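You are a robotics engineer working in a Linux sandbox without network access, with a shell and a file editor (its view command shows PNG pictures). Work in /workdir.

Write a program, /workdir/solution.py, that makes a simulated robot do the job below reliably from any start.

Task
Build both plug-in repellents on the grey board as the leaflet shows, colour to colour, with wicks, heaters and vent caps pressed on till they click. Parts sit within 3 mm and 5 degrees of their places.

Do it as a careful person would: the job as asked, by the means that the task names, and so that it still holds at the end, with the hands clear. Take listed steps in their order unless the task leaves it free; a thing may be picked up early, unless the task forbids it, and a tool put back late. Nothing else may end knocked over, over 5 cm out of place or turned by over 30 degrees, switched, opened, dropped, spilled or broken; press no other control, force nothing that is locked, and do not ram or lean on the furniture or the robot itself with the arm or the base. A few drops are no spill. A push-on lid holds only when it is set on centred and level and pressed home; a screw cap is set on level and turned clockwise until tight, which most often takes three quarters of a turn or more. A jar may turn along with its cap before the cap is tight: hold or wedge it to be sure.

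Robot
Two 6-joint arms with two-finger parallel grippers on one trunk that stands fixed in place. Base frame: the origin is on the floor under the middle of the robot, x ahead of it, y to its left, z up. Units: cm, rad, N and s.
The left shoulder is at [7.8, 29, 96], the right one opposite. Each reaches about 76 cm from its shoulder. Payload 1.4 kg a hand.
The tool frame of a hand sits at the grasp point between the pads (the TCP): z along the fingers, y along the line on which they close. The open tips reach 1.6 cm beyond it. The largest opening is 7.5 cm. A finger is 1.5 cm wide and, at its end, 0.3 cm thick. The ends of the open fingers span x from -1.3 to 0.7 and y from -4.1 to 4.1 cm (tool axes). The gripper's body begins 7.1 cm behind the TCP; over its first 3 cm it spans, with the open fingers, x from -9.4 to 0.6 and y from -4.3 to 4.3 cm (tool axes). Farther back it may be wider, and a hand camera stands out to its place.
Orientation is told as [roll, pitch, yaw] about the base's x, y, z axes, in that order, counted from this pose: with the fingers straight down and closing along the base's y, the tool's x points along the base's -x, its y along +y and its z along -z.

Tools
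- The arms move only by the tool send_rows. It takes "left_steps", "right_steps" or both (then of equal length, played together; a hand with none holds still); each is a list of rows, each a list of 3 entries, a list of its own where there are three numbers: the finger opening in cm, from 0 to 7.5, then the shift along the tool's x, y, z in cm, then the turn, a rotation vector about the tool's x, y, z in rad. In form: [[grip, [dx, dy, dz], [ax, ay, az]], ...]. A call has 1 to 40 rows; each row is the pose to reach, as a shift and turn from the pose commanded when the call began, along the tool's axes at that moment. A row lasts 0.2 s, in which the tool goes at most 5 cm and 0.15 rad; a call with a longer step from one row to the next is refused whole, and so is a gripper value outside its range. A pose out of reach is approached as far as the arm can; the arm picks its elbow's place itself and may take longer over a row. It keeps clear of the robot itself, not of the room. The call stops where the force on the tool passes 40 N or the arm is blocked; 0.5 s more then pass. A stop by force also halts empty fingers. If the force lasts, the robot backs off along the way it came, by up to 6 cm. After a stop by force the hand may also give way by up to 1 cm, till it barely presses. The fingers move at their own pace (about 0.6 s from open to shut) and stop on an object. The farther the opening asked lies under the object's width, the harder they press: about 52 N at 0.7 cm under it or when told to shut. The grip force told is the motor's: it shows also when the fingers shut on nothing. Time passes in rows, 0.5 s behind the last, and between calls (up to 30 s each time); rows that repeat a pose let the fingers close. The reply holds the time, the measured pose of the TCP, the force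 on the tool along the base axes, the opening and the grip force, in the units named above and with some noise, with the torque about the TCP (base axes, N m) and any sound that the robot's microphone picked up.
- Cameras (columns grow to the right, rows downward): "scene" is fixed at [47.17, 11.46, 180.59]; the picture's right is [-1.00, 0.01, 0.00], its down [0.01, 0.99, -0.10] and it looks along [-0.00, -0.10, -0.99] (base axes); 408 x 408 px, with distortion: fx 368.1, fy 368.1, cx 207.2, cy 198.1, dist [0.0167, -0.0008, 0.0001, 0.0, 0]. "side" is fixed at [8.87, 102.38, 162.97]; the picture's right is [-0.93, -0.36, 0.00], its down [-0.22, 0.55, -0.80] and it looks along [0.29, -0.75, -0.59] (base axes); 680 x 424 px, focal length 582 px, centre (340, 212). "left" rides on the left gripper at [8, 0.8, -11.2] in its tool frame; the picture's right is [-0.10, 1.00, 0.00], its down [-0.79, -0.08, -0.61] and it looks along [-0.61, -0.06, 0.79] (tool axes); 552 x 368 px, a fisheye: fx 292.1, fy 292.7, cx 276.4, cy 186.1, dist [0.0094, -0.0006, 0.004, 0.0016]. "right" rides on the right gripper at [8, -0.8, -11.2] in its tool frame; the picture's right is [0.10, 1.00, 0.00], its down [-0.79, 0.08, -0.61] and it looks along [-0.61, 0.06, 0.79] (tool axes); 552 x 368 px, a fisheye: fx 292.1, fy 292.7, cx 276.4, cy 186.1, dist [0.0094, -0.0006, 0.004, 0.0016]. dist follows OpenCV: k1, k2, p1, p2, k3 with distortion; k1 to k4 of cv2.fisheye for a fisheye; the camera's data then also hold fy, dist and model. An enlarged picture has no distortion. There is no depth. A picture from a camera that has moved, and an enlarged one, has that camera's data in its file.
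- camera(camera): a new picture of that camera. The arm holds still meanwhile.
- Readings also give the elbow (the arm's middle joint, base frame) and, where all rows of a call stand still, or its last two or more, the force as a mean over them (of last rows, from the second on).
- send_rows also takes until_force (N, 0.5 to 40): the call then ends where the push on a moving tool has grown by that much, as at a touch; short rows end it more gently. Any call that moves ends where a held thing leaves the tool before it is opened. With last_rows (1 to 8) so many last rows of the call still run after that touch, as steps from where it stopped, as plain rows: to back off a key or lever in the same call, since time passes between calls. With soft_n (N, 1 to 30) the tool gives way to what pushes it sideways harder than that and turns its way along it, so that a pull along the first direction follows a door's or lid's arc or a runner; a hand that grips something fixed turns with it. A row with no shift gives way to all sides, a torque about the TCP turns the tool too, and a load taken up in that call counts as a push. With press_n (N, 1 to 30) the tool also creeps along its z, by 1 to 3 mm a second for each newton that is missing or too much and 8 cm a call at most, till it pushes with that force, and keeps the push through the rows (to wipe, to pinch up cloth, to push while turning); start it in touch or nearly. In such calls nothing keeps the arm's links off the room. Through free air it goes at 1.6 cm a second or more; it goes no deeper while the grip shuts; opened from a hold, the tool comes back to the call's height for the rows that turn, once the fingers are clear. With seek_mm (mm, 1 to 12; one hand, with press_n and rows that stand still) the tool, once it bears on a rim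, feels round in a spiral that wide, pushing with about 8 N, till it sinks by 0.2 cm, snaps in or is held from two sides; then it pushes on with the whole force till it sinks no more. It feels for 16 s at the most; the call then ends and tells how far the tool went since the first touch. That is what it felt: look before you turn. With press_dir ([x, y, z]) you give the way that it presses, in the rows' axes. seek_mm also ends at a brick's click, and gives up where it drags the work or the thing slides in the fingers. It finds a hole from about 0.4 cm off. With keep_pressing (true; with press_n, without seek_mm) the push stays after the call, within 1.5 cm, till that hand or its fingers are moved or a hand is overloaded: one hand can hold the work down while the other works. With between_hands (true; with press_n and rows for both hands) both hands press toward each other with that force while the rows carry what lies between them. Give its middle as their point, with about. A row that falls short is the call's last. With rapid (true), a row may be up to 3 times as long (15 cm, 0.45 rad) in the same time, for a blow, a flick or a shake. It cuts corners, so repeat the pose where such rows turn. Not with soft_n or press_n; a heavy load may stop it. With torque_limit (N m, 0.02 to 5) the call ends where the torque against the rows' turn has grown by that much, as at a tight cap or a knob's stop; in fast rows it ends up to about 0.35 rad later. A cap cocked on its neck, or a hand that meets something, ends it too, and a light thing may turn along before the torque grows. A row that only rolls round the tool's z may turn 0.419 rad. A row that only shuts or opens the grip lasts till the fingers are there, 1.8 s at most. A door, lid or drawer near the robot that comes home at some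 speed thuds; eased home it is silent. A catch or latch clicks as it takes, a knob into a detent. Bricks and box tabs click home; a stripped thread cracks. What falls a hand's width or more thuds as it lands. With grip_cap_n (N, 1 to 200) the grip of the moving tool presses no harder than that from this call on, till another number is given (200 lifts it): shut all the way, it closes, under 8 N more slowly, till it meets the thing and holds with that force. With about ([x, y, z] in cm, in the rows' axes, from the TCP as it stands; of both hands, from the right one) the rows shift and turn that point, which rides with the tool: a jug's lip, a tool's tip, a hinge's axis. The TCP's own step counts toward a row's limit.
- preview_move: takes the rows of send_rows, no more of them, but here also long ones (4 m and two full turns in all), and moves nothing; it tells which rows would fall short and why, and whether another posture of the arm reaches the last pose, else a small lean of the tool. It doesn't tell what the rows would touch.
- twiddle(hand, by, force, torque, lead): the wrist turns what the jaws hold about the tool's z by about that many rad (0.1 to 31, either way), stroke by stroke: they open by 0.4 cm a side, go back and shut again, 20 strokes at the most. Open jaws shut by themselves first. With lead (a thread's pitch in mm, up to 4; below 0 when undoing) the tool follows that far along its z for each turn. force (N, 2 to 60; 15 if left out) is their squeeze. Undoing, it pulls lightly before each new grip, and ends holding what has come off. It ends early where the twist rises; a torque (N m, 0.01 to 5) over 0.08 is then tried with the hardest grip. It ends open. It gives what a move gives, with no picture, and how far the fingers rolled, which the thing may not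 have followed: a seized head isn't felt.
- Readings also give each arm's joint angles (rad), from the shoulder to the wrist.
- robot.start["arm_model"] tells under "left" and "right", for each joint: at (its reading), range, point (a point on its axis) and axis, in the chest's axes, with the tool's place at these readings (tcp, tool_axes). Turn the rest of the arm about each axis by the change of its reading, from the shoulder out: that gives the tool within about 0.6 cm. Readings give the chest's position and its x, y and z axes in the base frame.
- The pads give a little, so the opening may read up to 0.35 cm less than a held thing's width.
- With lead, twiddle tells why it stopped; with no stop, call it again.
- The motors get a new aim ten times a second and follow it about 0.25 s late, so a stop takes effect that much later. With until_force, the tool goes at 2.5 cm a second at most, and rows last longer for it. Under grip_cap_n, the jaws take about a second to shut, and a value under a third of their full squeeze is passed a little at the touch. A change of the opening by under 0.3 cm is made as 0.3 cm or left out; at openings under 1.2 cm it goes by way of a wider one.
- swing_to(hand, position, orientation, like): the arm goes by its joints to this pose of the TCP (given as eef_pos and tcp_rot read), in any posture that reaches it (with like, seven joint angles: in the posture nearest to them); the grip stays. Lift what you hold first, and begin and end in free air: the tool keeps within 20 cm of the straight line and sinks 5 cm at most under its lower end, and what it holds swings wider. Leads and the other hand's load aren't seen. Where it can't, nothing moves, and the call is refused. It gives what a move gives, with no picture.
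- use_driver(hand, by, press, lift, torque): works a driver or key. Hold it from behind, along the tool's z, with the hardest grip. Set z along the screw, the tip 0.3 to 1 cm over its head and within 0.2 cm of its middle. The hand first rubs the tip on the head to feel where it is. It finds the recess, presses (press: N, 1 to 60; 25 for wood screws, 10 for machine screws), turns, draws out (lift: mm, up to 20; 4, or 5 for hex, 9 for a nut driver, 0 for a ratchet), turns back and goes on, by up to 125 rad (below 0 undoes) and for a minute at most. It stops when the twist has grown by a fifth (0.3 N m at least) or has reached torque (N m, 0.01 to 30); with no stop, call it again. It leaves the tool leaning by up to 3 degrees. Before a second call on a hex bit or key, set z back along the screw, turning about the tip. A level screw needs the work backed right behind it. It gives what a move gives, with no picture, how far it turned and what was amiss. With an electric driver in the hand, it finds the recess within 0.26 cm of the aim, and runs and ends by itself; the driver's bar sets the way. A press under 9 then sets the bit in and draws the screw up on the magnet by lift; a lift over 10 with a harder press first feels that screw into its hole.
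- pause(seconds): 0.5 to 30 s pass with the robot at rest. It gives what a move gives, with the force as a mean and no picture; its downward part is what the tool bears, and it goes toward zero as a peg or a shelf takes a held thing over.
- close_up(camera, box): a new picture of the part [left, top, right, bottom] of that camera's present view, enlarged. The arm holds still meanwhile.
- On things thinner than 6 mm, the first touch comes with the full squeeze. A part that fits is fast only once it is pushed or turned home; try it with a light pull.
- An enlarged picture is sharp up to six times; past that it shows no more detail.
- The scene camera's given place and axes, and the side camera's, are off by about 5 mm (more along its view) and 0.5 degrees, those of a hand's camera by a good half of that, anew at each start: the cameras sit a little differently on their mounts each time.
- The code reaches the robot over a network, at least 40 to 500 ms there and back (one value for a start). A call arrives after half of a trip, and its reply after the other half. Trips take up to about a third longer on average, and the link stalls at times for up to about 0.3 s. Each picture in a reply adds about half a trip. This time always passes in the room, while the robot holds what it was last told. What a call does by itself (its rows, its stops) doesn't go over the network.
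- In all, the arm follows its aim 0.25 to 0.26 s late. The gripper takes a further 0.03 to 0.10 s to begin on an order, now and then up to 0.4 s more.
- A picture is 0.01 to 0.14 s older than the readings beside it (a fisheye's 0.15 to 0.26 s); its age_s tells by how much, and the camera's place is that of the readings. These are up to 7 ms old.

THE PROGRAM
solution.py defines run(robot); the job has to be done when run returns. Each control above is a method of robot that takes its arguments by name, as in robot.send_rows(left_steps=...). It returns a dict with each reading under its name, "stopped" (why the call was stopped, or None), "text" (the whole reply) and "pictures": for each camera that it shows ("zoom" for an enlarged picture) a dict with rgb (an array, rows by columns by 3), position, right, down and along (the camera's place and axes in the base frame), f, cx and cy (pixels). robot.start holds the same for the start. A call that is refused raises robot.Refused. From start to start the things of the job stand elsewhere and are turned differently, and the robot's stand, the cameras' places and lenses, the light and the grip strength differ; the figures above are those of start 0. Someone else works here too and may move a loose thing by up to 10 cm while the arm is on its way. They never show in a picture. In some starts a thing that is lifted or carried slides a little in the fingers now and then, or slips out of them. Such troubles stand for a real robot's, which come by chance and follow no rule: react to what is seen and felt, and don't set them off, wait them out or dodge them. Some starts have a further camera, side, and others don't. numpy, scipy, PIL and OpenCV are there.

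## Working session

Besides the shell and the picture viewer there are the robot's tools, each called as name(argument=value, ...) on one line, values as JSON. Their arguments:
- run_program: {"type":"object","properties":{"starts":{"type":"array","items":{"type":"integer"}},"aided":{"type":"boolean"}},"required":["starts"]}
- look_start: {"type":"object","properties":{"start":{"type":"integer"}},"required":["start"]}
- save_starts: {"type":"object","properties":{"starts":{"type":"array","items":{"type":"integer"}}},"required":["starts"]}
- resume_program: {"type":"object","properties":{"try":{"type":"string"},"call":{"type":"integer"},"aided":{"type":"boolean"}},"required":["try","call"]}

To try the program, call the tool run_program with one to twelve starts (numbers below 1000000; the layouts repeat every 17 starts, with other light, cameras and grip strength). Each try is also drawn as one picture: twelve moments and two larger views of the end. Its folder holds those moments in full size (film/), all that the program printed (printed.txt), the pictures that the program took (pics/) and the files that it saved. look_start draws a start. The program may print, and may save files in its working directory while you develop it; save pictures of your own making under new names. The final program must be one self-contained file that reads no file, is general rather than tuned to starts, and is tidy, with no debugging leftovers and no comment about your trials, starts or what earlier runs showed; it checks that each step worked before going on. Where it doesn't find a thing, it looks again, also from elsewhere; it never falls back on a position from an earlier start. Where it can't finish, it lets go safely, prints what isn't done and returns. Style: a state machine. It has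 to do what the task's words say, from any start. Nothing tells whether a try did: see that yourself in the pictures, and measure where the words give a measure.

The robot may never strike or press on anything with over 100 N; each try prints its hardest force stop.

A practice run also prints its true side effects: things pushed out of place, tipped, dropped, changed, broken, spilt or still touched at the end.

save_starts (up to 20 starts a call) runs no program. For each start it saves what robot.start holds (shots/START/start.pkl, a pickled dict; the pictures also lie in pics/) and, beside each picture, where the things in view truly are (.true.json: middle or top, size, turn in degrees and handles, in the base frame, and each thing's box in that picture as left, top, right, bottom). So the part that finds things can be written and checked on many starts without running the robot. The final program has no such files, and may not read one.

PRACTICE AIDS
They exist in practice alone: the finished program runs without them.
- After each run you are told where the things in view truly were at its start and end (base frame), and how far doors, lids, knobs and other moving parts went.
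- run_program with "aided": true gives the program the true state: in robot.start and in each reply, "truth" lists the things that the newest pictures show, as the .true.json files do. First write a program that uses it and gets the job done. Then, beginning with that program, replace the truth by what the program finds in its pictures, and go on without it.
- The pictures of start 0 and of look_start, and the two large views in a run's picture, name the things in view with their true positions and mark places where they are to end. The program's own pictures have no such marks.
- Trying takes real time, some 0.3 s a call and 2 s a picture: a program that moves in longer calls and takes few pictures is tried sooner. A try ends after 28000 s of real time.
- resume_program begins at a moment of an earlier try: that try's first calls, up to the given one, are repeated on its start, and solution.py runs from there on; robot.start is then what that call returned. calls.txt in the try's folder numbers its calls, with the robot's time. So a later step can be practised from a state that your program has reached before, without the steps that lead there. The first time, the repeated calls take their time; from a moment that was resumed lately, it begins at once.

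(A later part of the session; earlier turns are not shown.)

```bash
cd /workdir && cat src/a_base.py src/b_shape.py src/c_view.py
```

```text
import collections
import contextlib
import copy
import functools
import itertools
import math

import cv2
import numpy as np
from scipy.spatial import ConvexHull
from scipy.spatial.transform import Rotation

X, Y, Z = np.eye(3)
HANDS = ("left", "right")


# ---------------------------------------------------------------- rigid poses

def turn(vector):
    return cv2.Rodrigues(np.asarray(vector, float))[0]


def turn_of(matrix):
    return Rotation.from_matrix(matrix[:3, :3]).as_rotvec()


def pose(position=(0, 0, 0), axes=None):
    out = np.eye(4)
    out[:3, 3] = position
    if axes is not None:
        out[:3, :3] = axes
    return out


def spin(vector):
    return pose(axes=turn(vector))


def inv(frame):
    return pose(-frame[:3, :3].T @ frame[:3, 3], frame[:3, :3].T)


def apply(frame, points):
    return np.asarray(points, float) @ frame[:3, :3].T + frame[:3, 3]


def placed(frames, points):
    return np.einsum("...ij,pj->...pi", frames[..., :3, :3], points) + frames[..., None, :3, 3]


def unit(vector):
    vector = np.asarray(vector, float)
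    return vector / np.maximum(np.linalg.norm(vector, axis=-1, keepdims=True), 1e-12)


def twisted(frames, shift, twist):
    """Poses moved by shift and turned in place by twist."""
    out = np.array(frames)
    out[..., :3, 3] += shift
    out[..., :3, :3] = twist @ out[..., :3, :3]
    return out


def shifted(frames, shift):
    return twisted(frames, shift, np.eye(3))


def difference(one, other):
    return np.r_[(one - other)[:3, 3], turn_of(one @ inv(other))]


def angle_between(one, other):
    return np.linalg.norm(turn_of(one @ inv(other)))


def distance_between(one, other):
    return np.linalg.norm(one[:3, 3] - other[:3, 3])


def best_of(rows):
    """The row that has the highest first entry."""
    return max(rows, key=lambda row: row[0])


def between(start, end, part):
    return twisted(start, part * (end - start)[:3, 3], turn(part * turn_of(end @ inv(start))))


def hand_axes(heading, tilt):
    """Tool axes with the fingers leaning from straight down towards the heading, away from the camera."""
    return turn(Z * heading) @ turn(-Y * tilt) @ np.diag([-1.0, 1.0, -1.0])


# ---------------------------------------------------------------- arm kinematics

BASE = {"left": np.array([6.0, 30.0, 96.0]), "right": np.array([6.0, -30.0, 96.0])}
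OUTWARD = {"left": 1.0, "right": -1.0}
SHOULDER, UPPER, FORE, FORE_BEND, WRIST = 2.0, 26.4, 25.224, 0.2402, 7.38
WRIST_IN_TOOL = np.array([-4.39, 0.0, -16.65])
LOW = np.array([-2.58, -1.535, 0.24, -1.535, -1.535, -2.059])
HIGH = np.array([2.58, 2.059, 3.054, 1.535, 1.535, 2.059])
STIFFNESS = np.array([200.0, 350.0, 230.0, 15.0, 15.0, 9.0])


def forward(hand, q):
    """Tool poses for one or many rows of joint angles: heading, shoulder, elbow, wrist pitch, wrist yaw, roll."""
    rows = np.atleast_2d(q)
    pitch = rows[:, 1:4].sum(1)
    axes = (Rotation.from_euler("ZYX", np.c_[rows[:, 0], pitch, rows[:, 4]])
            * Rotation.from_rotvec(rows[:, 5:] * Z)).as_matrix()
    tools = np.tile(np.eye(4), (len(rows), 1, 1))
    tools[:, :3, :3], tools[:, :3, 3] = axes, arm_points(hand, rows)[:, -1] - axes @ WRIST_IN_TOOL
    return tools.reshape(*np.shape(q)[:-1], 4, 4)


def arm_points(hand, q):
    """Two points along the forearm, the wrist's pitch joint, the motor that stands out there, and its yaw joint."""
    pitch = q[..., 1:4].sum(-1)
    angles = np.stack([q[..., 1], q[..., 1] + q[..., 2] - FORE_BEND, pitch, pitch - np.pi / 2], -1)
    lengths = np.array([[UPPER] * 5, FORE * np.array([0.4, 0.7, 1, 1, 1]), [0, 0, 0, WRIST, WRIST], [0, 0, 0, 5.8, 0]])
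    reach, rise = SHOULDER + np.sin(angles) @ lengths, np.cos(angles) @ lengths
    return BASE[hand] + np.stack([reach * np.cos(q[..., :1]), reach * np.sin(q[..., :1]), rise], -1)


def bend_to(reach, rise):
    """The shoulder and elbow angles that put the wrist's pitch joint there."""
    bend = np.arccos(np.clip((reach ** 2 + rise ** 2 - UPPER ** 2 - FORE ** 2) / (2 * UPPER * FORE), -1, 1))
    return np.arctan2(reach, rise) - np.arctan2(FORE * np.sin(bend), UPPER + FORE * np.cos(bend)), bend + FORE_BEND


def inverse(hand, tools, offsets=0.0):
    """Joint angles, less their offsets, for one or many tool poses, and how far (rad) they stay from their limits."""
    axes = tools[..., :3, :3]
    wrist = tools[..., :3, 3] + axes @ WRIST_IN_TOOL - BASE[hand]
    heading = np.arctan2(wrist[..., 1], wrist[..., 0])
    cos, sin = np.cos(heading), np.sin(heading)
    ahead = cos[..., None] * axes[..., 0, :] + sin[..., None] * axes[..., 1, :]
    aside = -sin[..., None] * axes[..., 0, :] + cos[..., None] * axes[..., 1, :]
    pitch = np.mod(np.arctan2(ahead[..., 2], axes[..., 2, 2]) + 0.8, 2 * np.pi) - 0.8
    yaw = -np.arcsin(np.clip(aside[..., 2], -1, 1))
    roll = np.arctan2(aside[..., 0], aside[..., 1])
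    reach = np.hypot(wrist[..., 0], wrist[..., 1]) - SHOULDER - WRIST * np.sin(pitch)
    rise = wrist[..., 2] - WRIST * np.cos(pitch)
    shoulder, elbow = bend_to(reach, rise)
    q = np.stack([heading, shoulder, elbow, pitch - shoulder - elbow, yaw, roll], -1) - offsets
    room = np.minimum(q - LOW, HIGH - q)
    room[..., 2] = np.minimum((UPPER + FORE - np.hypot(reach, rise)) / 10.0, HIGH[2] - elbow)
    room[..., 4] -= 0.15
    return q, room.min(-1)


def yielding(hand, tool, point, force):
    """The step, in the tool's frame, by which a force (N) at a point of the tool bends the soft joints."""
    q = inverse(hand, tool)[0]
    here, local = forward(hand, q), apply(inv(tool), point)
    slopes = (placed(forward(hand, q + 1e-4 * np.eye(6)), local[None])[:, 0] - apply(here, local)) / 1e-2
    return inv(here) @ forward(hand, q + slopes @ force / STIFFNESS)


def tool_pose(reply, hand):
    axes = Rotation.from_euler("xyz", reply[hand + "_tcp_rot"]).as_matrix() @ np.diag([-1.0, 1.0, -1.0])
    return pose(reply[hand + "_eef_pos"], axes)


class Limb:
    """An arm's kinematics in the frame of the room's model.

    Its readings are off that frame by offsets of the wrist's joints, and then by a shift and a twist."""

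    def __init__(self, hand):
        self.hand, self.offsets, self.shift, self.twist = hand, np.zeros(6), np.zeros(3), np.eye(3)
        self.sightings, self.mishaps = [], []

    def bent(self, tools, offsets):
        q = inverse(self.hand, tools)[0]
        return forward(self.hand, q + offsets) @ np.linalg.solve(forward(self.hand, q), tools)

    def as_read(self, tools):
        return self.bent(twisted(tools, -self.shift, self.twist.T), -self.offsets)

    def as_true(self, reads):
        return twisted(self.bent(reads, self.offsets), self.shift, self.twist)

    def joints(self, tools):
        return inverse(self.hand, twisted(tools, -self.shift, self.twist.T), self.offsets)

    def learn(self, read, tool):
        """Fits the offsets to the last sighting in each posture so far; shift and twist take up the rest of this one."""
        q, spread = inverse(self.hand, read)[0], np.array([0.3, 0.3, 0.3, 0.012, 0.012, 0.03])
        slopes = [difference(moved, forward(self.hand, q)) / 1e-4 for moved in forward(self.hand, q + 1e-4 * np.eye(6)[3:])]
        self.sightings = [row for row in self.sightings if np.abs(row[0] - q).max() > 0.25]
        self.sightings.append((q, np.r_[slopes, np.eye(6)[:3], [difference(tool, read)]] / spread))
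        system = np.hstack([np.eye(7, 6) / [0.035, 0.03, 0.035, 0.8, 0.8, 0.3]] + [rows for _, rows in self.sightings])
        self.offsets[3:] = np.linalg.lstsq(system[:6].T, system[6], rcond=None)[0][:3]
        rest = difference(tool, self.bent(read, self.offsets))
        self.shift, self.twist = rest[:3], turn(rest[3:])


# ---------------------------------------------------------------- shapes that can be ray-cast and outlined

PALETTE = {"table": (105, 135, 115), "white": (172, 176, 174), "plate": (62, 70, 78), "grey": (72, 80, 86),
           "black": (33, 34, 33), "orange": (150, 85, 38), "blue": (44, 78, 118), "amber": (130, 108, 52),
           "wood": (135, 103, 62), "steel": (130, 130, 130), "hole": (22, 22, 22), "ink": (60, 60, 60),
           "unknown": (100, 105, 105)}
PAINT = {name: index for index, name in enumerate(PALETTE)}
TONES = np.log(np.array(list(PALETTE.values()), float) + 8.0)
CORNERS = np.array([[x, y, z] for x in (0, 1) for y in (0, 1) for z in (0, 1)])


class Shape:
    """A rigid model made of turned profiles and convex blocks, in its own frame (cm)."""

    def __init__(self):
        self.cones = np.zeros((0, 7))
        self.blocks = []
        self.marks = np.zeros((0, 7))

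    def lathe(self, profile, centre=(0.0, 0.0), samples=40):
        """Profile rows are (radius, height, paint up to the next row, trust in the circle at this row)."""
        angle = np.arange(samples) * 2 * np.pi / samples
        out = np.stack([np.cos(angle), np.sin(angle), 0 * angle], 1)
        for (r0, z0, paint, trust), following in zip(profile, profile[1:] + [None]):
            if following:
                self.cones = np.vstack([self.cones, [*centre, r0, z0, *following[:2], PAINT[paint]]])
            if trust:
                ring = np.c_[out * r0 + [*centre, z0], np.cross(Z, out), np.full(samples, trust)]
                self.marks = np.vstack([self.marks, ring[::1 if r0 > 0.7 else 2 if r0 > 0.35 else 4]])
        return self

    def line(self, start, end, trust, samples):
        start, end = np.asarray(start, float), np.asarray(end, float)
        part = (np.arange(samples)[:, None] + 0.5) / samples
        rows = np.c_[start + part * (end - start), np.tile([*unit(end - start), trust], (samples, 1))]
        self.marks = np.vstack([self.marks, rows])
        return self

    def block(self, points, paint):
        """The convex hull of the points."""
        planes = np.unique(ConvexHull(points).equations.round(5), axis=0)
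        self.blocks.append((planes, PAINT[paint]))
        return self

    def box(self, low, high, paint, trust=1.0, samples=(12, 12, 4)):
        points = np.asarray(low) + CORNERS * (np.asarray(high) - low)
        for index, corner in enumerate(CORNERS):
            for axis in np.flatnonzero(corner == 0):
                self.line(points[index], points[index + (4, 2, 1)[axis]], trust, samples[axis])
        return self.block(points, paint)

    def joined(self, other, shift):
        """This shape together with another one, which is moved by shift."""
        both, (x, y, z) = Shape(), shift
        both.cones = np.vstack([self.cones, other.cones + [x, y, 0, z, 0, z, 0]])
        both.marks = np.vstack([self.marks, other.marks + [x, y, z, 0, 0, 0, 0]])
        both.blocks = self.blocks + [(planes - np.outer(planes[:, :3] @ shift, [0, 0, 0, 1]), paint)
                                     for planes, paint in other.blocks]
        return both

    def outline(self, eye):
        """Edge samples (point, tangent, trust), with the silhouettes of the turned faces seen from eye."""
        cx, cy, r0, z0, r1, z1 = self.cones[np.abs(self.cones[:, 3] - self.cones[:, 5]) > 0.25, :6].T
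        away = np.hypot(eye[0] - cx, eye[1] - cy)
        ratio = (r0 + (r1 - r0) / (z1 - z0) * (eye[2] - z0)) / np.maximum(away, 1e-6)
        rows = [self.marks]
        for side in (-1, 1):
            angle = np.arctan2(eye[1] - cy, eye[0] - cx) + side * np.arccos(np.clip(ratio, -1, 1))
            start = np.stack([cx + r0 * np.cos(angle), cy + r0 * np.sin(angle), z0], 1)
            end = np.stack([cx + r1 * np.cos(angle), cy + r1 * np.sin(angle), z1], 1)
            count = np.clip(np.round(np.abs(z1 - z0) * 4), 2, 14).astype(int)
            which = np.repeat(np.arange(len(count)), count)
            part = ((np.arange(len(which)) - (np.cumsum(count) - count)[which] + 0.5) / count[which])[:, None]
            rows.append(np.c_[(start[which] + part * (end - start)[which]), unit(end - start)[which],
                              np.abs(ratio[which]) < 1])
        return np.vstack(rows)

    def cast(self, eye, rays):
        """Depth, paint and normal of the first face that each unit ray from eye meets."""
        depth, paint, normal = np.full(len(rays), np.inf), np.zeros(len(rays), int), np.zeros((len(rays), 3))
        dx, dy, dz = rays.T[:, :, None]
        with np.errstate(divide="ignore", invalid="ignore"):
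            if len(self.cones):
                cx, cy, r0, z0, r1, z1, paints = self.cones.T
                ox, oy, oz = eye[0] - cx, eye[1] - cy, eye[2] - z0
                flat = np.abs(z1 - z0) < 1e-6
                slope = np.where(flat, 0.0, (r1 - r0) / (z1 - z0))
                a = dx ** 2 + dy ** 2 - (slope * dz) ** 2
                b = ox * dx + oy * dy - (r0 + slope * oz) * slope * dz
                root = np.sqrt(b ** 2 - a * (ox ** 2 + oy ** 2 - (r0 + slope * oz) ** 2))
                hits = -oz / dz
                radius = np.hypot(ox + hits * dx, oy + hits * dy)
                hits = np.where(flat & (hits > 0) & ((radius - r0) * (radius - r1) <= 0), hits, np.inf)
                for t in ((-b - root) / a, (-b + root) / a):
                    z = oz + t * dz
                    hits = np.where(~flat & (t > 0) & (z * (z - z1 + z0) <= 0) & (t < hits), t, hits)
                first = hits.argmin(1)
                depth, paint = hits.min(1), paints[first].astype(int)
                out = (eye + np.minimum(depth, 1e3)[:, None] * rays)[:, :2] - self.cones[first, :2]
                normal = np.where(flat[first, None], Z, unit(np.c_[unit(out), -slope[first]]))
            for planes, colour in self.blocks:
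                speed = rays @ planes[:, :3].T
                t = -(planes[:, :3] @ eye + planes[:, 3]) / speed
                enter = np.where(speed < 0, t, -np.inf)
                near = enter.max(1)
                hit = (near < np.where(speed >= 0, t, np.inf).min(1)) & (near > 0) & (near < depth)
                depth[hit], paint[hit], normal[hit] = near[hit], colour, planes[enter.argmax(1)[hit], :3]
        return depth, paint, normal * -np.sign((normal * rays).sum(1))[:, None]


# ---------------------------------------------------------------- fitting shapes to pictures

TABLE_Z = 74.0


class View:
    """An undistorted picture with the camera's pose (x right, y down, z along the view)."""

    def __init__(self, picture, camera=None):
        axes = np.array([picture["right"], picture["down"], picture["along"]], float).T
        self.camera = pose(picture["position"], Rotation.from_matrix(axes).as_matrix()) if camera is None else camera
        self.f = float(picture["f"])
        self.centre = np.array([picture["cx"], picture["cy"]], float) - 0.5
        self.rgb = np.asarray(picture["rgb"], np.float32)
        self.size = np.array(self.rgb.shape[1::-1])
        self.blurred = {}

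    def smooth(self, sigma):
        sigma = round(sigma, 1)
        if sigma not in self.blurred:
            self.blurred[sigma] = cv2.GaussianBlur(self.rgb, (0, 0), sigma)
        return self.blurred[sigma]

    def project(self, points):
        local = apply(inv(self.camera), points)
        return local[..., :2] / np.maximum(local[..., 2:], 0.1) * self.f + self.centre

    def rays(self, pixels):
        flat = (np.asarray(pixels, float) - self.centre) / self.f
        return unit(np.concatenate([flat, np.ones_like(flat[..., :1])], -1)) @ self.camera[:3, :3].T

    def on_level(self, pixels, height):
        rays = self.rays(pixels)
        return self.camera[:3, 3] + rays * (height - self.camera[2, 3]) / np.minimum(rays[..., 2:], -1e-3)

    def inside(self, pixels, margin=2):
        return ((pixels >= margin) & (pixels <= self.size - 1 - margin)).all(-1)

    def cast(self, bodies, pixels):
        """What a list of (shape, pose) shows at these pixels: depth, paint, normal."""
        eye, rays = self.camera[:3, 3], self.rays(pixels)
        depth, paint = np.full(len(rays), np.inf), np.full(len(rays), PAINT["table"])
        normal = np.tile(Z, (len(rays), 1))
        for shape, frame in bodies:
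            d, p, n = shape.cast(apply(inv(frame), eye), rays @ frame[:3, :3])
            hit = d < depth
            depth[hit], paint[hit], normal[hit] = d[hit], p[hit], n[hit] @ frame[:3, :3].T
        return depth, paint, normal

    def faces(self, bodies, pixels):
        """The height and the paint of what the bodies show at these pixels."""
        depth, paint = (row.reshape(pixels.shape[:-1]) for row in self.cast(bodies, pixels.reshape(-1, 2))[:2])
        return self.camera[2, 3] + depth * np.minimum(self.rays(pixels)[..., 2], -1e-3), paint


def sample(image, pixels):
    pixels = pixels.astype(np.float32)
    return cv2.remap(image, pixels[..., 0], pixels[..., 1], cv2.INTER_LINEAR, borderMode=cv2.BORDER_REPLICATE)


class Edges:
    """The visible edge samples of a posed shape, with the change of colour to expect across each."""

    def __init__(self, view, shape, frame, others=(), gap=1.2):
        eye = view.camera[:3, 3]
        rows = shape.outline(apply(inv(frame), eye))
        points = apply(frame, rows[:, :3])
        pixels = view.project(points)
        index = np.flatnonzero((rows[:, 6] > 0) & view.inside(pixels, 3))
        points, pixels = points[index], pixels[index]
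        across = unit(view.project(points + 0.01 * rows[index, 3:6] @ frame[:3, :3].T) - pixels)[:, ::-1] * [1, -1]
        sides = np.r_[pixels - gap * across, pixels + gap * across]
        depth, paint, normal = view.cast([(shape, frame), *others], sides)
        depth, paint, normal = depth.reshape(2, -1), paint.reshape(2, -1), normal.reshape(2, -1, 3)
        distance = np.linalg.norm(points - eye, axis=1)
        slack = 0.12 + np.sqrt(5 * gap * distance / view.f)
        free = view.cast([(shape, frame), *others], pixels)[0] > distance - 0.08
        seen = free & (np.abs(depth.min(0) - distance) < slack)
        step = (paint[0] != paint[1]) | ((normal[0] * normal[1]).sum(1) < 0.8)
        shade = 0.22 * np.clip(normal[..., 2] - 1, -2.0, 0)
        change = TONES[paint[1]] - TONES[paint[0]] + (shade[1] - shade[0])[:, None]
        keep = seen & step
        self.index, self.local = index[keep], rows[index[keep], :3]
        self.pixels, self.across, self.change = pixels[keep], across[keep], change[keep]
        self.plain = (paint[0] == paint[1])[keep]
        self.vague = (paint == PAINT["unknown"]).any(0)[keep]
        self.trust = rows[index[keep], 6] * np.where(self.plain, 0.6, 1.0)

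    def __len__(self):
        return len(self.index)

    def agreement(self, change):
        """How well (0..1) changes of log colour, one row of them per sample, fit the expected ones."""
        light, wanted = change.mean(-1), self.change.mean(-1)[:, None]
        hue, wanted_hue = change - light[..., None], (self.change - wanted)[:, None]
        size = np.linalg.norm(wanted_hue, axis=-1)
        along = (hue * wanted_hue).sum(-1) / np.maximum(size, 1e-6) ** 2
        stray = np.linalg.norm(hue - np.clip(along, 0, 1.4)[..., None] * wanted_hue, axis=-1)
        by_hue = np.clip(along / 0.5, -1, 1) * np.minimum(size / 0.2, 1)
        signed = np.clip(light * np.sign(wanted) / np.maximum(0.45 * np.abs(wanted), 0.1), -1, 1)
        sure = np.clip(np.abs(wanted) / 0.5, 0, 1)
        by_light = sure * signed + (1 - sure) * np.minimum(np.abs(light) / 0.15, 0.8)
        share = np.minimum(size / 0.3, 0.85)
        fit = np.clip(share * by_hue + (1 - share) * by_light, 0, 1)
        fit /= 1 + (stray / (0.12 + 0.15 * self.plain[:, None] + 0.3 * size + 0.15 * np.abs(light))) ** 4
        return np.where(self.vague[:, None], np.minimum(np.linalg.norm(change, axis=-1) / 0.4, 0.6), fit)


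def slide(view, shape, frame, others, reach, grain):
    """Slides the outline over the picture by up to reach (cm); gives the best score and pose.

    grain (cm) is the step of the search, and about as much as the outline may be wrong in shape."""
    edges = Edges(view, shape, frame, others)
    if len(edges) < 12:
        return 0.0, frame
    middle = apply(frame, edges.local.mean(0))
    scale = view.f / apply(inv(view.camera), middle)[2]
    step = max(grain * scale, 1.0)
    count = int(np.ceil(reach * scale / step))
    shifts = step * np.stack(np.meshgrid(*[np.arange(-count, count + 1)] * 2), -1).reshape(-1, 2)
    shifts = shifts[np.linalg.norm(shifts, axis=1) <= (count + 0.5) * step]
    image = np.log(view.smooth(0.5 * step) + 8.0)
    spots, side = edges.pixels[:, None] + shifts, step * edges.across[:, None]
    fit = edges.agreement(sample(image, spots + side) - sample(image, spots - side)) * view.inside(spots)
    scores = edges.trust @ fit / edges.trust.sum()
    best = (scores - 0.04 * (shifts ** 2).sum(1) / (reach * scale) ** 2).argmax()
    before, after = view.rays(view.project(middle) + [[0, 0], shifts[best]])
    swing = pose(view.camera[:3, 3]) @ spin(np.cross(before, after)) @ pose(-view.camera[:3, 3])
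    return scores[best], swing @ frame


def find_edges(view, edges, reach):
    """For each sample, the offset (px) across the edge to the likeliest picture edge, and its likelihood."""
    step = max(reach / 10.0, 0.5)
    half = max(int(round(1.6 / step)), 1)
    offsets = step * np.arange(-int(reach / step) - half - 1, int(reach / step) + half + 2)
    along = edges.across[:, None, ::-1] * [1, -1]
    spots = edges.pixels[:, None] + offsets[:, None] * edges.across[:, None]
    image = view.smooth(max(0.7, 0.6 * step))
    profile = sum(sample(image, spots + k * along) for k in (-1.5, 0, 1.5)) / 3
    slope = np.linalg.norm(profile[:, 2:] - profile[:, :-2], axis=-1)
    slope = slope[:, half - 1:slope.shape[1] - half + 1]
    logs = np.log(profile + 8.0)
    fit = edges.agreement(logs[:, 2 * half:] - logs[:, :-2 * half])[:, 1:-1]
    left, middle, right = slope[:, :-2], slope[:, 1:-1], slope[:, 2:]
    offsets = offsets[half + 1:-half - 1]
    fit = fit * ((middle >= left) & (middle > right)) * view.inside(spots[:, half + 1:-half - 1])
    rows = np.arange(len(fit))
    best = (fit * middle ** 0.3 * np.exp(-0.7 * (offsets / reach) ** 2)).argmax(1)
    left, middle, right = left[rows, best], middle[rows, best], right[rows, best]
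    fine = 0.5 * (left - right) / np.minimum(left - 2 * middle + right, -1e-6)
    return offsets[best] + step * np.clip(fine, -1, 1), fit[rows, best]


def nudged(frame, twist, pivot):
    return pose(pivot + twist[:3]) @ spin(twist[3:]) @ pose(-pivot) @ frame


def springs(shifts, turns, axes=np.eye(3)):
    """The stiffness that ties a fit to its prior pose, from the standard deviations along and about these axes."""
    both = np.kron(np.eye(2), axes)
    return both / np.r_[np.broadcast_to(shifts, 3), np.broadcast_to(turns, 3)] ** 2 @ both.T


def refine(view, shape, frame, others, prior, stiffness, reaches):
    """Fits the pose to the picture's edges. Gives the share of the outline that fits, and the pose."""
    share = 0.0
    for reach in reaches:
        edges = Edges(view, shape, frame, others)
        if len(edges) < 12:
            return 0.0, frame
        middle = edges.local.mean(0)
        scale = view.f / apply(inv(view.camera) @ frame, middle)[2]
        reach = max(reach * scale, 2.0)
        offsets, fit = find_edges(view, edges, reach)
        targets = edges.pixels + offsets[:, None] * edges.across
        noise = max(0.12 * reach, 0.5)
        for width in (4.0, 2.5, 1.5, 1.5):
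            points, pivot = apply(frame, edges.local), apply(frame, middle)
            local = apply(inv(view.camera), points)
            slope = np.c_[edges.across, -(edges.across * local[:, :2]).sum(1) / local[:, 2]] * view.f / local[:, 2:]
            slope = slope @ view.camera[:3, :3].T
            jacobian = np.c_[slope, np.cross(points - pivot, slope)]
            error = ((targets - view.project(points)) * edges.across).sum(1)
            weight = edges.trust * fit / (1 + (error / (width * noise)) ** 2) ** 2 / (3 * noise) ** 2
            back = np.r_[apply(prior, middle) - pivot, turn_of(prior @ inv(frame))]
            twist = np.linalg.solve(jacobian.T * weight @ jacobian + stiffness,
                                    jacobian.T @ (weight * error) + stiffness @ back)
            frame = nudged(frame, twist, pivot)
        share = float(edges.trust @ (np.minimum(fit / 0.6, 1) * (np.abs(error) < 1.2 + 0.012 * scale)) / edges.trust.sum())
    return share, frame
```

```bash
cd /workdir && cat src/d_parts.py src/e_find.py
```

```text
# ---------------------------------------------------------------- the hand and the things of the job

TIP, TIP_FRONT, TIP_BACK = 1.6, 0.55, -0.64
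FINGER = np.array([[TIP, TIP_BACK, 0.0, 0.28], [-1.03, -2.8, 0.04, 0.76], [-5.4, -6.94, 0.3, 2.55]])
HAND_CAMERA = np.array([8.85, 0.0, -12.3])
SIDES = {"orange": -5.5, "blue": 5.5}
RING_Y, SOCKET, PLATE_TOP, RING_TOP, STRIP_TOP, BLOCK_TOP = -1.95, 5.2, 1.2, 2.5, 6.4, 4.7


def fingers_shape(gap):
    shape = Shape()
    for side in (-1, 1):
        tip, knee, root = ([(x, side * (gap / 2 + y), z) for x in (TIP_FRONT, back) for y in (inner, outer)]
                           for z, back, inner, outer in FINGER)
        shape.block(tip + knee, "black").block(knee + root, "black")
        shape.line(tip[0], tip[1], 1, 4).line(tip[0], tip[2], 1, 6)
        for corner in (1, 2):
            shape.line(tip[corner], knee[corner], 1, 12).line(knee[corner], root[corner], 1, 12)
    return shape.block(CORNERS * [10.25, 13, 3] + [-9.6, -6.5, -9.3], "black")


@functools.lru_cache(None)
def hand_cloud(gap, outward=0.0):
    """Points on the fingers, the gripper's body, its motor and its camera, in the tool frame."""
    points = []
    for z in (1.6, 1.0, 0.3, -0.4, -1.03, -2.0, -3.0, -4.2, -5.4):
        back, inner, outer = (np.interp(-z, -FINGER[:, 0], column) for column in FINGER.T[1:])
        points += [(x, side * (gap / 2 + y), z) for side in (-1, 1) for y in (inner, outer)
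                   for x in np.linspace(back, TIP_FRONT, 3 if z > -1.5 else 4)]
    half = max(4.3, gap / 2 + 2.75)
    points += [(x, y, z) for z in (-6.4, -9.6) for x in np.linspace(-10, 0.65, 5) for y in np.linspace(-half, half, 5)]
    points += [(-4.4 + 3.1 * math.cos(a), 3.1 * math.sin(a), z) for z in (-12, -14.5, -17, -19.5) for a in range(6)]
    points += [(x, 0.1 * outward * x, -12.2) for x in (0.5, 2.5, 4.5, 6.5)]
    camera = pose(HAND_CAMERA + 0.9 * outward * Y) @ spin(-0.66 * Y) @ spin(0.1 * outward * Z)
    return np.vstack([points, apply(camera, 2.2 * (CORNERS - 0.5))])


Grip = collections.namedtuple("Grip", "tool width gap cost")


def grip(point, depth, axes, width, cost=0.0, spare=1.8):
    """The grip that has this point between the pads, depth beyond the TCP."""
    return Grip(pose(point, axes) @ pose((0.1 * (TIP - depth), 0, -depth)), width, min(width + spare, 7.5), cost)


def top_grip(lowest, axes, width, cost):
    """The grip on a stub: the low ends of the pads lie about its axis, and come down as far as a point on that."""
    pad = np.array([(x, 0, TIP - back) for back in np.linspace(0, 0.8, 9)
                    for x in np.linspace(TIP_BACK - 0.82 * back, TIP_FRONT + 0.15, 12)]) @ axes.T
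    low = pad[:, 2].min()
    return Grip(pose(lowest - [*pad[pad[:, 2] < low + 0.7, :2].mean(0), low], axes), width, width + 1.8, cost)


class Kind:
    """A sort of thing: its looks, the room it takes, how it rests on the table and how it is held.

    Solids are rows (is round, low corner, high corner); rests are rotation vectors, the usual one first."""

    def __init__(self, name, paints, shape, solids, rests=(0 * Z,), grips=(), turned=False, middle=None):
        self.name, self.paints, self.shape, self.solids, self.turned = name, paints, shape, solids, turned
        points = []
        for is_round, low, high in solids:
            angle = np.arange(8) * np.pi / 4
            rim = np.c_[np.cos(angle), np.sin(angle)]
            rim = rim if is_round else np.round(rim)
            points += [np.add(low, np.subtract(high, low) * [*(0.5 + 0.5 * xy), z]) for xy in rim for z in (0, 0.5, 1)]
        self.cloud = np.array(points)
        self.middle = np.array(middle) if middle else (self.cloud.min(0) + self.cloud.max(0)) / 2
        self.radius = np.linalg.norm(self.cloud - self.middle, axis=1).max()
        self.rests = [shifted(rest, -np.r_[apply(rest, self.middle)[:2], apply(rest, shape.marks[:, :3])[:, 2].min(initial=0)])
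                      for rest in map(spin, rests)]
        self.grips = [row for row in grips if self.distance(apply(row.tool, hand_cloud(row.width + 0.4))).min() > 0.12]

    def distance(self, points):
        """Signed distance of points in the thing's frame from its solids."""
        nearest = np.full(len(points), np.inf)
        for is_round, low, high in self.solids:
            half, offset = np.subtract(high, low) / 2, points - np.add(high, low) / 2
            out = np.abs(offset) - half
            if is_round:
                out = np.c_[np.hypot(offset[:, 0], offset[:, 1]) - half[0], out[:, 2]]
            nearest = np.minimum(nearest, np.linalg.norm(np.maximum(out, 0), axis=1) + np.minimum(out.max(1), 0))
        return nearest


def cylinder(radius, low, high, x=0.0, y=0.0):
    return True, (x - radius, y - radius, low), (x + radius, y + radius, high)


PITCHES = np.radians(np.arange(-176.25, 180, 7.5))
TILTS = np.radians(np.arange(-45, 68, 7.5))


def board_kind():
    shape = Shape().box((-11, -6.25, 0), (11, 6.25, PLATE_TOP), "plate", 0.3, (24, 14, 1))
    shape.box((-10, 0.86, PLATE_TOP), (10, 5.645, STRIP_TOP), "white", 1.0, (30, 8, 8))
    solids = [(False, (-11, -6.25, 0), (11, 6.25, PLATE_TOP)), (False, (-10, 0.85, 0), (10, 5.65, STRIP_TOP))]
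    top = STRIP_TOP + 0.005
    for colour, x in SIDES.items():
        shape.lathe([(2.35, PLATE_TOP, colour, 0.6), (2.35, RING_TOP, colour, 1), (1.9, RING_TOP, colour, 1),
                     (1.9, PLATE_TOP, colour, 0.4)], (x, RING_Y))
        shape.lathe([(2.005, top, colour, 0.7), (1.845, top, colour, 0.7)], (x, RING_Y + SOCKET))
        for side in (-0.95, 0.95):
            shape.lathe([(0.26, top, "hole", 0.3), (0, top, "hole", 0)], (x + side, RING_Y + SOCKET))
        solids.append(cylinder(2.35, 0, RING_TOP, x, RING_Y))
    return Kind("board", ("white", "plate"), shape, solids)


def block_kind():
    low, high = (-3, -8.5, 0), (3, 8.5, BLOCK_TOP)
    grips = [grip((0, y, 3.6), 0.6, hand_axes(along, tilt), 6.0)
             for y in (-6.5, 6.5) for along in (-np.pi / 2, np.pi / 2) for tilt in TILTS]
    return Kind("block", ("wood",), Shape().box(low, high, "wood", 1, (8, 20, 6)), [(False, low, high)], grips=grips)


def leaflet_kind():
    """The frame lies in the sheet: x along its foot, z up its slope, y into the stand behind it."""
    shape = Shape().block(CORNERS * [42, 0.2, 30.6] - [21, 0, 0], "white")
    corners = [(-21, 0, 0), (21, 0, 0), (21, 0, 30.6), (-21, 0, 30.6)]
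    for start, end in zip(corners, corners[1:] + corners[:1]):
        shape.line(start, end, 1, 30)
    shape.box((5.7, -0.01, 2.6), (19.4, 0.1, 7.2), "ink", 0).box((-7, -0.01, 4.3), (2, 0.1, 10), "ink", 0)
    return Kind("leaflet", ("white", "orange", "blue"), shape, [(False, (-21, 0, 0), (21, 14, 30.6))], [-X * np.pi / 6],
                middle=(0, 0, 15.3))


def bottle_kind():
    shape = Shape().lathe([(0, 0, "amber", 0), (1.57, 0, "amber", 0.3), (1.75, 0.18, "amber", 1), (1.755, 1.57, "amber", 0),
                           (1.768, 1.59, "white", 1), (1.768, 3.41, "amber", 1), (1.75, 3.43, "amber", 0),
                           (1.75, 3.8, "amber", 0), (1.68, 4.04, "amber", 0), (1.06, 4.6, "unknown", 0.3),
                           (0.768, 4.6, "amber", 0.4), (0.768, 5.4, "unknown", 0.6), (0.505, 5.4, "amber", 0.6),
                           (0.505, 4.0, "amber", 0), (0, 4.0, "amber", 0)])
    grips = [grip(Z * 3.1, 0.3, hand_axes(0, pitch), 3.5) for pitch in PITCHES]
    grips += [grip(Z * z, 0.3, hand_axes(0, pitch), 3.5, 2.0) for pitch in PITCHES[::2] for z in (1.0, 2.0)]
    grips += [top_grip(Z * 4.7, hand_axes(0, tilt), 1.55, 2.0) for tilt in TILTS]
    return Kind("bottle", ("amber",), shape, [cylinder(1.77, 0, 4.2), cylinder(0.8, 0, 5.4)],
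                [0 * Z, Y * np.pi / 2], grips, True)


def wick_kind():
    shape = Shape().lathe([(0, 0, "black", 0), (0.25, 0, "black", 1), (0.35, 0.25, "black", 0), (0.35, 4.9, "hole", 0),
                           (0.88, 4.9, "grey", 0), (0.88, 4.0, "white", 0.5), (1.15, 4.0, "white", 1),
                           (1.15, 5.22, "white", 0.7), (1.07, 5.3, "white", 0.7), (0.35, 5.3, "black", 1),
                           (0.35, 6.85, "black", 0), (0.25, 7.1, "black", 1), (0, 7.1, "black", 0)])
    grips = [grip(Z * 4.65, 0.98, hand_axes(0, pitch), 2.3) for pitch in PITCHES]
    grips += [grip(Z * z, 1.2, hand_axes(0, pitch), 0.7, 2.0, 1.0) for pitch in PITCHES for z in (0.7, 6.6)]
    grips += [grip(Z * z, 1.2, hand_axes(0, pitch), 0.7, 3.0, 1.0) for pitch in PITCHES[::2] for z in (1.8, 2.9)]
    grips += [grip(Z * 0.5, 1.2, hand_axes(bank, pitch), 0.7, 2.5, 1.0)
              for pitch in np.radians(np.arange(138, 149, 2)) for bank in np.radians((0, 2.5, 5, 7.5))]
    for side, axes in itertools.product((-1, 1), (np.eye(3), turn(Z * np.radians(5)))):
        grips.append(grip(axes @ (0.55, 0, 4.65), TIP, axes @ turn(side * X * np.pi / 2) @ turn(-Y * np.pi / 2), 1.3, 1.0))
    return Kind("wick", ("white", "black"), shape, [cylinder(0.35, 0, 7.1), cylinder(1.15, 4.0, 5.3)],
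                [Y * np.pi / 2, Y * (np.pi / 2 - 0.2)], grips, True)


def cap_kind(colour):
    shape = Shape().lathe([(1.6, 0, colour, 1), (2.1, 0, colour, 1), (2.1, 1.7, colour, 1), (0.59, 1.7, colour, 1),
                           (0.59, 1.0, colour, 1), (1.6, 1.0, colour, 0.5), (1.6, 0, colour, 0)])
    grips = [grip(Z * (0.85 + 0.42 * np.sign(math.cos(pitch))), 0.85, hand_axes(0, pitch), 4.2) for pitch in PITCHES]
    return Kind("cap", (colour,), shape, [cylinder(2.1, 0, 1.7)], [0 * Z, Y * np.pi / 2, X * np.pi], grips, True)


def heater_kind(colour):
    shape = Shape().lathe([(1.3, 0, "white", 1), (2.5, 0, "white", 1), (2.51, 0.4, colour, 1), (2.51, 2.6, "white", 1),
                           (2.5, 3.0, "white", 1), (1.5, 3.0, "grey", 1), (1.5, 3.8, "grey", 1), (0.635, 3.8, "grey", 1),
                           (0.635, 2.0, "hole", 0), (1.3, 2.0, "hole", 0), (1.3, 0, "hole", 0)])
    shape.box((-1.75, 1.7, 0.08), (1.75, 6.85, 2.46), colour, 0.6, (10, 14, 7))
    for side in (-0.95, 0.95):
        shape.lathe([(0, -1.8, "steel", 0), (0.2, -1.8, "steel", 0.3), (0.2, 0, "steel", 0)], (side, SOCKET))
    solids = [cylinder(2.5, 0, 3.0), cylinder(1.5, 0, 3.8), (False, (-1.8, 0, 0), (1.8, 6.9, 2.5)),
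              (False, (-1.15, 5.0, -1.8), (1.15, 5.4, 0))]
    grips = []
    for along in (-np.pi / 2, np.pi / 2):
        grips += [grip((0, y, 1.55), 0.6, hand_axes(along, pitch), 3.6, cost)
                  for pitch in PITCHES for y, cost in ((4.5, 0.0), (5.5, 0.3))]
        grips += [grip(Z * 1.75, 0.4, hand_axes(along + swing, tilt), 5.0, 1.0 + swing ** 2)
                  for tilt in TILTS for swing in np.radians(np.arange(-36, 37, 12))]
        grips += [grip(Z * 1.5, 0.4, hand_axes(along, pitch), 5.0, 1.5) for pitch in PITCHES if abs(pitch) > 0.8]
    grips += [top_grip(Z * 3.12, hand_axes(heading, tilt), 3.0, 2.5)
              for tilt in TILTS for heading in np.radians(np.arange(0, 360, 12))]
    rests = [X * 0.233, -X * np.pi / 2, X * (np.pi + 0.245), *(unit((-0.111, side, 0)) * np.pi / 2 for side in (-1, 1))]
    return Kind("heater", (colour,), shape, solids, rests, grips)


BOARD, BLOCK, LEAFLET, BOTTLE, WICK = board_kind(), block_kind(), leaflet_kind(), bottle_kind(), wick_kind()
HEATER = {colour: heater_kind(colour) for colour in SIDES}
CAP = {colour: cap_kind(colour) for colour in SIDES}
ROBOT = Kind("robot", (), Shape(), [(False, (-8, -42.5, 81), (17, 42.5, 86)), cylinder(6.5, 0, 175, -1, 0),
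                                cylinder(5.5, 86, 100, 6, 30), cylinder(5.5, 86, 100, 6, -30)])
WALL, WALL_BEHIND_LEAFLET = Kind("wall", (), Shape(), [(False, (0, -150, 0), (20, 150, 200))]), 19.5
HEATER_ON_BLOCK, HEATER_WEIGHT = pose((0, 1.0, BLOCK_TOP)), np.array([0, 1.7, 0])
HEATER_PINS = np.array([(x, SOCKET, -0.9) for x in (-1.15, 0, 1.15)])

# Per part: its height over the table when home. Then, over that: where it is clear of everything, where it is just
# short of the first touch, how high it may be let go and how low it is brought in the hand. Last, the point and the
# finger opening to press it home with.
Seat = collections.namedtuple("Seat", "height clear mouth engaged lowest press_point press_gap")
SEATS = {"bottle": Seat(PLATE_TOP, 6.5, 1.9, 0.65, 0.0, (0, 0, 5.4), 2.8),
         "wick": Seat(1.89, 6.3, 5.2, 2.0, 1.0, (0, 0, 5.3), 0.9),
         "heater": Seat(STRIP_TOP, 4.5, 2.9, 1.2, 0.0, (0, 4.4, 2.5), 1.2),
         "cap": Seat(STRIP_TOP + 3.0, 3.5, 1.3, 0.5, 0.0, (0, 0, 1.7), 2.2)}


class Thing:
    """A handled thing has to be looked at anew; of a doubted one it is not known for sure how it lies."""

    def __init__(self, kind, frame, doubted=False):
        self.kind, self.pose, self.handled, self.doubted = kind, frame, False, doubted
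        self.first_place = self.middle

    @property
    def body(self):
        return self.kind.shape, self.pose

    @property
    def middle(self):
        return apply(self.pose, self.kind.middle)

    @property
    def points(self):
        return apply(self.pose, self.kind.cloud)

    def distance(self, points):
        return self.kind.distance(apply(inv(self.pose), points))


def rests_on(upper, lower):
    return upper.middle[2] > lower.middle[2] + 1 and lower.distance(upper.points).min() < 0.5


# ---------------------------------------------------------------- finding things by their colours

# Per paint, against the table's colour: log red/green, log blue/green, their spread, and the range of log brightness.
HUES = {"table": (0.0, 0.0, 0.045, -0.9, 0.5), "white": (0.15, 0.055, 0.055, -0.3, 1.0),
        "plate": (0.08, 0.12, 0.045, -1.3, -0.15), "grey": (0.08, 0.12, 0.06, -1.5, -0.05),
        "black": (0.05, 0.03, 0.15, -4.0, -0.75), "orange": (0.62, -0.47, 0.075, -1.8, 0.3),
        "blue": (-0.27, 0.41, 0.08, -1.8, 0.1), "amber": (0.3, -0.4, 0.06, -1.2, 0.3),
        "wood": (0.33, -0.25, 0.05, -1.1, 0.3), "ink": (0.15, 0.05, 0.4, -4.0, -0.45)}
WORK_AREA = np.array([[17.0, -48.0], [88.0, 64.0]])


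def grid(xs, ys):
    return np.stack(np.meshgrid(xs, ys), -1)


def on_table(points):
    return np.concatenate([points, np.full_like(points[..., :1], TABLE_Z, float)], -1)


def is_spinless(kind, frame):
    return kind.turned and abs(frame[2, 2]) > 0.9


def floor_of(kind, frame):
    """The level that a thing stands on; a heater's pins may hang lower."""
    return max(apply(frame, np.maximum(kind.cloud, [-np.inf, -np.inf, 0]))[:, 2].min(), TABLE_Z)


def turned_about(frame, point, angle):
    """The pose turned about the vertical through a point of its own."""
    return nudged(frame, np.r_[0, 0, 0, 0, 0, angle], apply(frame, point))


def table_tone(view, tone):
    """The commonest of the greenest tones in the work area."""
    pixels = view.project(on_table(grid(*[np.arange(low, high) for low, high in WORK_AREA.T]))).reshape(-1, 2)
    pixels = pixels[view.inside(pixels)].astype(int)
    tone = cv2.blur(tone, (3, 3))
    some = tone[pixels[:, 1], pixels[:, 0]] if len(pixels) > 100 else tone[::3, ::3].reshape(-1, 3)
    some = some[some[:, 2] >= np.percentile(some[:, 2], 90) - 1.3]
    table = np.median(some[np.argsort(some[:, 0] + some[:, 1])[:len(some) // 4]], axis=0)
    for _ in range(3):
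        distance = np.linalg.norm((some - table)[:, :2], axis=1)
        table = np.median(some[distance < distance.min() + 0.04], axis=0)
    return table


class Paints:
    """How well (0..1) each pixel of a view fits each paint. The green of the table sets the white balance."""

    def __init__(self, view, table=None):
        self.view, self.maps = view, {}
        logs = np.log(view.smooth(0.5) + 8.0)
        tone = np.stack([logs[..., 0] - logs[..., 1], logs[..., 2] - logs[..., 1], logs.mean(-1)], -1)
        self.table = table = table_tone(view, tone) if table is None else table
        tone, neutral = np.float32(tone - table), np.float32(HUES["white"][:2])
        for name, (red, blue, spread, dark, light) in HUES.items():
            wanted, hue = np.float32([red, blue]) - neutral, tone[..., :2] - neutral
            if np.linalg.norm(wanted) > 0.25:
                wanted = np.clip(hue @ wanted / (wanted @ wanted), 0.75, 1.6)[..., None] * wanted
            beyond = np.maximum(np.maximum(dark - tone[..., 2], tone[..., 2] - light), 0)
            misfit = ((hue - wanted) ** 2).sum(-1) / (1.5 * spread) ** 2 + (beyond / 0.2) ** 2
            self.maps[name] = 1 / (1 + misfit ** 2)

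    def bare(self, spots, radius):
        """Whether the table shows, and nothing else, within radius of each spot."""
        offsets = grid(*[np.linspace(-radius, radius, 9)] * 2).reshape(-1, 2)
        pixels = self.view.project(on_table(spots[:, None] + offsets[np.linalg.norm(offsets, axis=1) <= radius]))
        return ((sample(self.maps["table"], pixels) > 0.3) & self.view.inside(pixels)).mean(1) > 0.96

    def table_heading(self, guess):
        """The heading, near the guess, that is square to the table's longest straight edge."""
        spots = grid(np.arange(0, 100, 0.5), np.arange(-60, 70, 0.5))
        pixels = self.view.project(on_table(spots))
        table = cv2.medianBlur(np.uint8(sample(self.maps["table"], pixels) > 0.4), 5)
        edge = spots[(table > cv2.erode(table, None)) & self.view.inside(pixels, 5)]
        return max(guess + np.radians(np.arange(-8, 8, 0.5)),
                   key=lambda angle: (np.bincount(np.int32(edge @ [math.cos(angle), math.sin(angle)] + 200)) ** 3).sum())

    def patch(self, kind, frame, reach, known):
        """The paints on a grid of pixels about a pose. Known things count as table, and hide what they stand over."""
        view, middle = self.view, apply(frame, kind.middle)
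        scale = view.f / max(apply(inv(view.camera), middle)[2], 5.0)
        cell = max(kind.radius / 16, 1 / scale)
        edge = int(reach / cell) + 1
        count = int(kind.radius / cell) + 4 + edge
        pixels = view.project(middle) + cell * scale * grid(*[np.arange(-count, count + 1)] * 2)
        near = [thing.body for thing in known if np.linalg.norm(view.project(thing.middle) - pixels[count, count])
                < 1.5 * scale * (count * cell + thing.kind.radius)]
        heights, paint = view.faces(near, pixels)
        hidden = (heights > floor_of(kind, frame) + 0.4) | ~view.inside(pixels, 0)
        spread = cell * scale / 4 * np.array([[1, 1], [1, -1], [-1, 1], [-1, -1]])
        maps = {PAINT[name]: np.float32(np.where(hidden, 0.1, sum(sample(image, pixels + d) for d in spread) / 4))
                for name, image in self.maps.items()}
        for name in (*SIDES, "amber"):
            maps[PAINT[name]][paint == PAINT[name]] = 0.1
        maps[PAINT["table"]][np.isfinite(heights)] = 0.8
        return pixels, maps, edge

    def match(self, kind, frames, reach, known=()):
        """The best score (0..1) and pose for a thing within reach (cm) of any of these poses, which share a place."""
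        view, best, kernel = self.view, (0.0, frames[0]), np.ones((3, 3), np.uint8)
        pixels, maps, edge = self.patch(kind, frames[0], reach, known)
        inner = pixels[edge:-edge, edge:-edge]
        for frame in frames:
            depth, paint, _ = view.cast([(kind.shape, frame)], inner.reshape(-1, 2))
            paint, body = paint.reshape(inner.shape[:2]), np.uint8(np.isfinite(depth)).reshape(inner.shape[:2])
            ring = cv2.dilate(body, kernel, iterations=3) - cv2.dilate(body, kernel)
            masks = {index: np.float32(ring if index == PAINT["table"] else paint == index)
                     for index in set(paint.ravel()) & set(maps)}
            weights = {index: mask.sum() ** 0.5 for index, mask in masks.items() if mask.any()}
            if len(weights) < 2:
                continue
            logs = sum(weight * np.log(0.03 + cv2.matchTemplate(maps[index], masks[index], cv2.TM_CCORR) / weight ** 2)
                       for index, weight in weights.items())
            row, column = np.unravel_index(logs.argmax(), logs.shape)
            score = math.exp(logs[row, column] / sum(weights.values()))
            if score > best[0]:
                middle = apply(frame, kind.middle)
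                moved = view.project(middle) + pixels[row, column] - pixels[edge, edge]
                best = score, shifted(frame, view.on_level(moved, middle[2]) - middle)
            if best[0] < 0.12:
                break
        return best

    def polish(self, kind, frame, reach, known=()):
        """The best match near a pose, which may also turn about the vertical."""
        for step in (0.1, 0.1, 0.035):
            turns = [0] if is_spinless(kind, frame) else [0, -step, step]
            score, frame = self.match(kind, [turned_about(frame, kind.middle, a) for a in turns], reach, known)
        return score, frame

    def match_rest(self, kind, rest, foot, reach, known):
        """The best match for a thing that has this rest, turned any way, near a place."""
        angles = [0] if is_spinless(kind, rest) else range(-165, -14, 15) if kind is LEAFLET else range(0, 360, 15)
        return self.match(kind, [pose(foot) @ spin(Z * math.radians(angle)) @ rest for angle in angles], reach, known)

    def search(self, kind, rests, known, level=TABLE_Z):
        """Likely poses, as (score, pose), for a thing of this kind anywhere at a level. The best comes first."""
        view, cell, picked = self.view, max(5.0, 0.6 * kind.radius), []
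        span = 2 * int(kind.radius * view.f / (view.camera[2, 3] - level) / 1.5) + 1
        seeds = self.maps[kind.paints[0]] > 0.6
        for name in kind.paints + ("table",) * (level == TABLE_Z):
            seeds &= cv2.dilate(cv2.blur(self.maps[name], (2, 2)), np.ones((span, span), np.uint8)) > 0.55
        pixels = np.argwhere(seeds)[:, ::-1].astype(float)
        pixels = pixels[::len(pixels) // 6000 + 1]
        pixels = pixels[view.faces([thing.body for thing in known], pixels)[0] < level + 0.4]
        spots = view.on_level(pixels, level + apply(rests[0], kind.middle)[2])[:, :2]
        spots = spots[((spots > WORK_AREA[0]) & (spots < WORK_AREA[1])).all(1)]
        found = [self.match_rest(kind, rest, (*spot, level), 0.75 * cell, known)
                 for spot in cell * np.unique(np.round(spots / cell), axis=0) for rest in rests]
        for score, frame in sorted(found, key=lambda row: -row[0])[:10]:
            if all(np.linalg.norm(apply(frame, kind.middle) - apply(other, kind.middle)) > 0.6 * kind.radius
                   for _, other in picked):
                picked.append(self.polish(kind, frame, 0.15 * kind.radius + 0.5, known))
        return [(score, frame) for score, frame in sorted(picked, key=lambda row: -row[0])
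                if all(thing.distance(apply(frame, kind.cloud)).min() > -1.2 for thing in known)]
```

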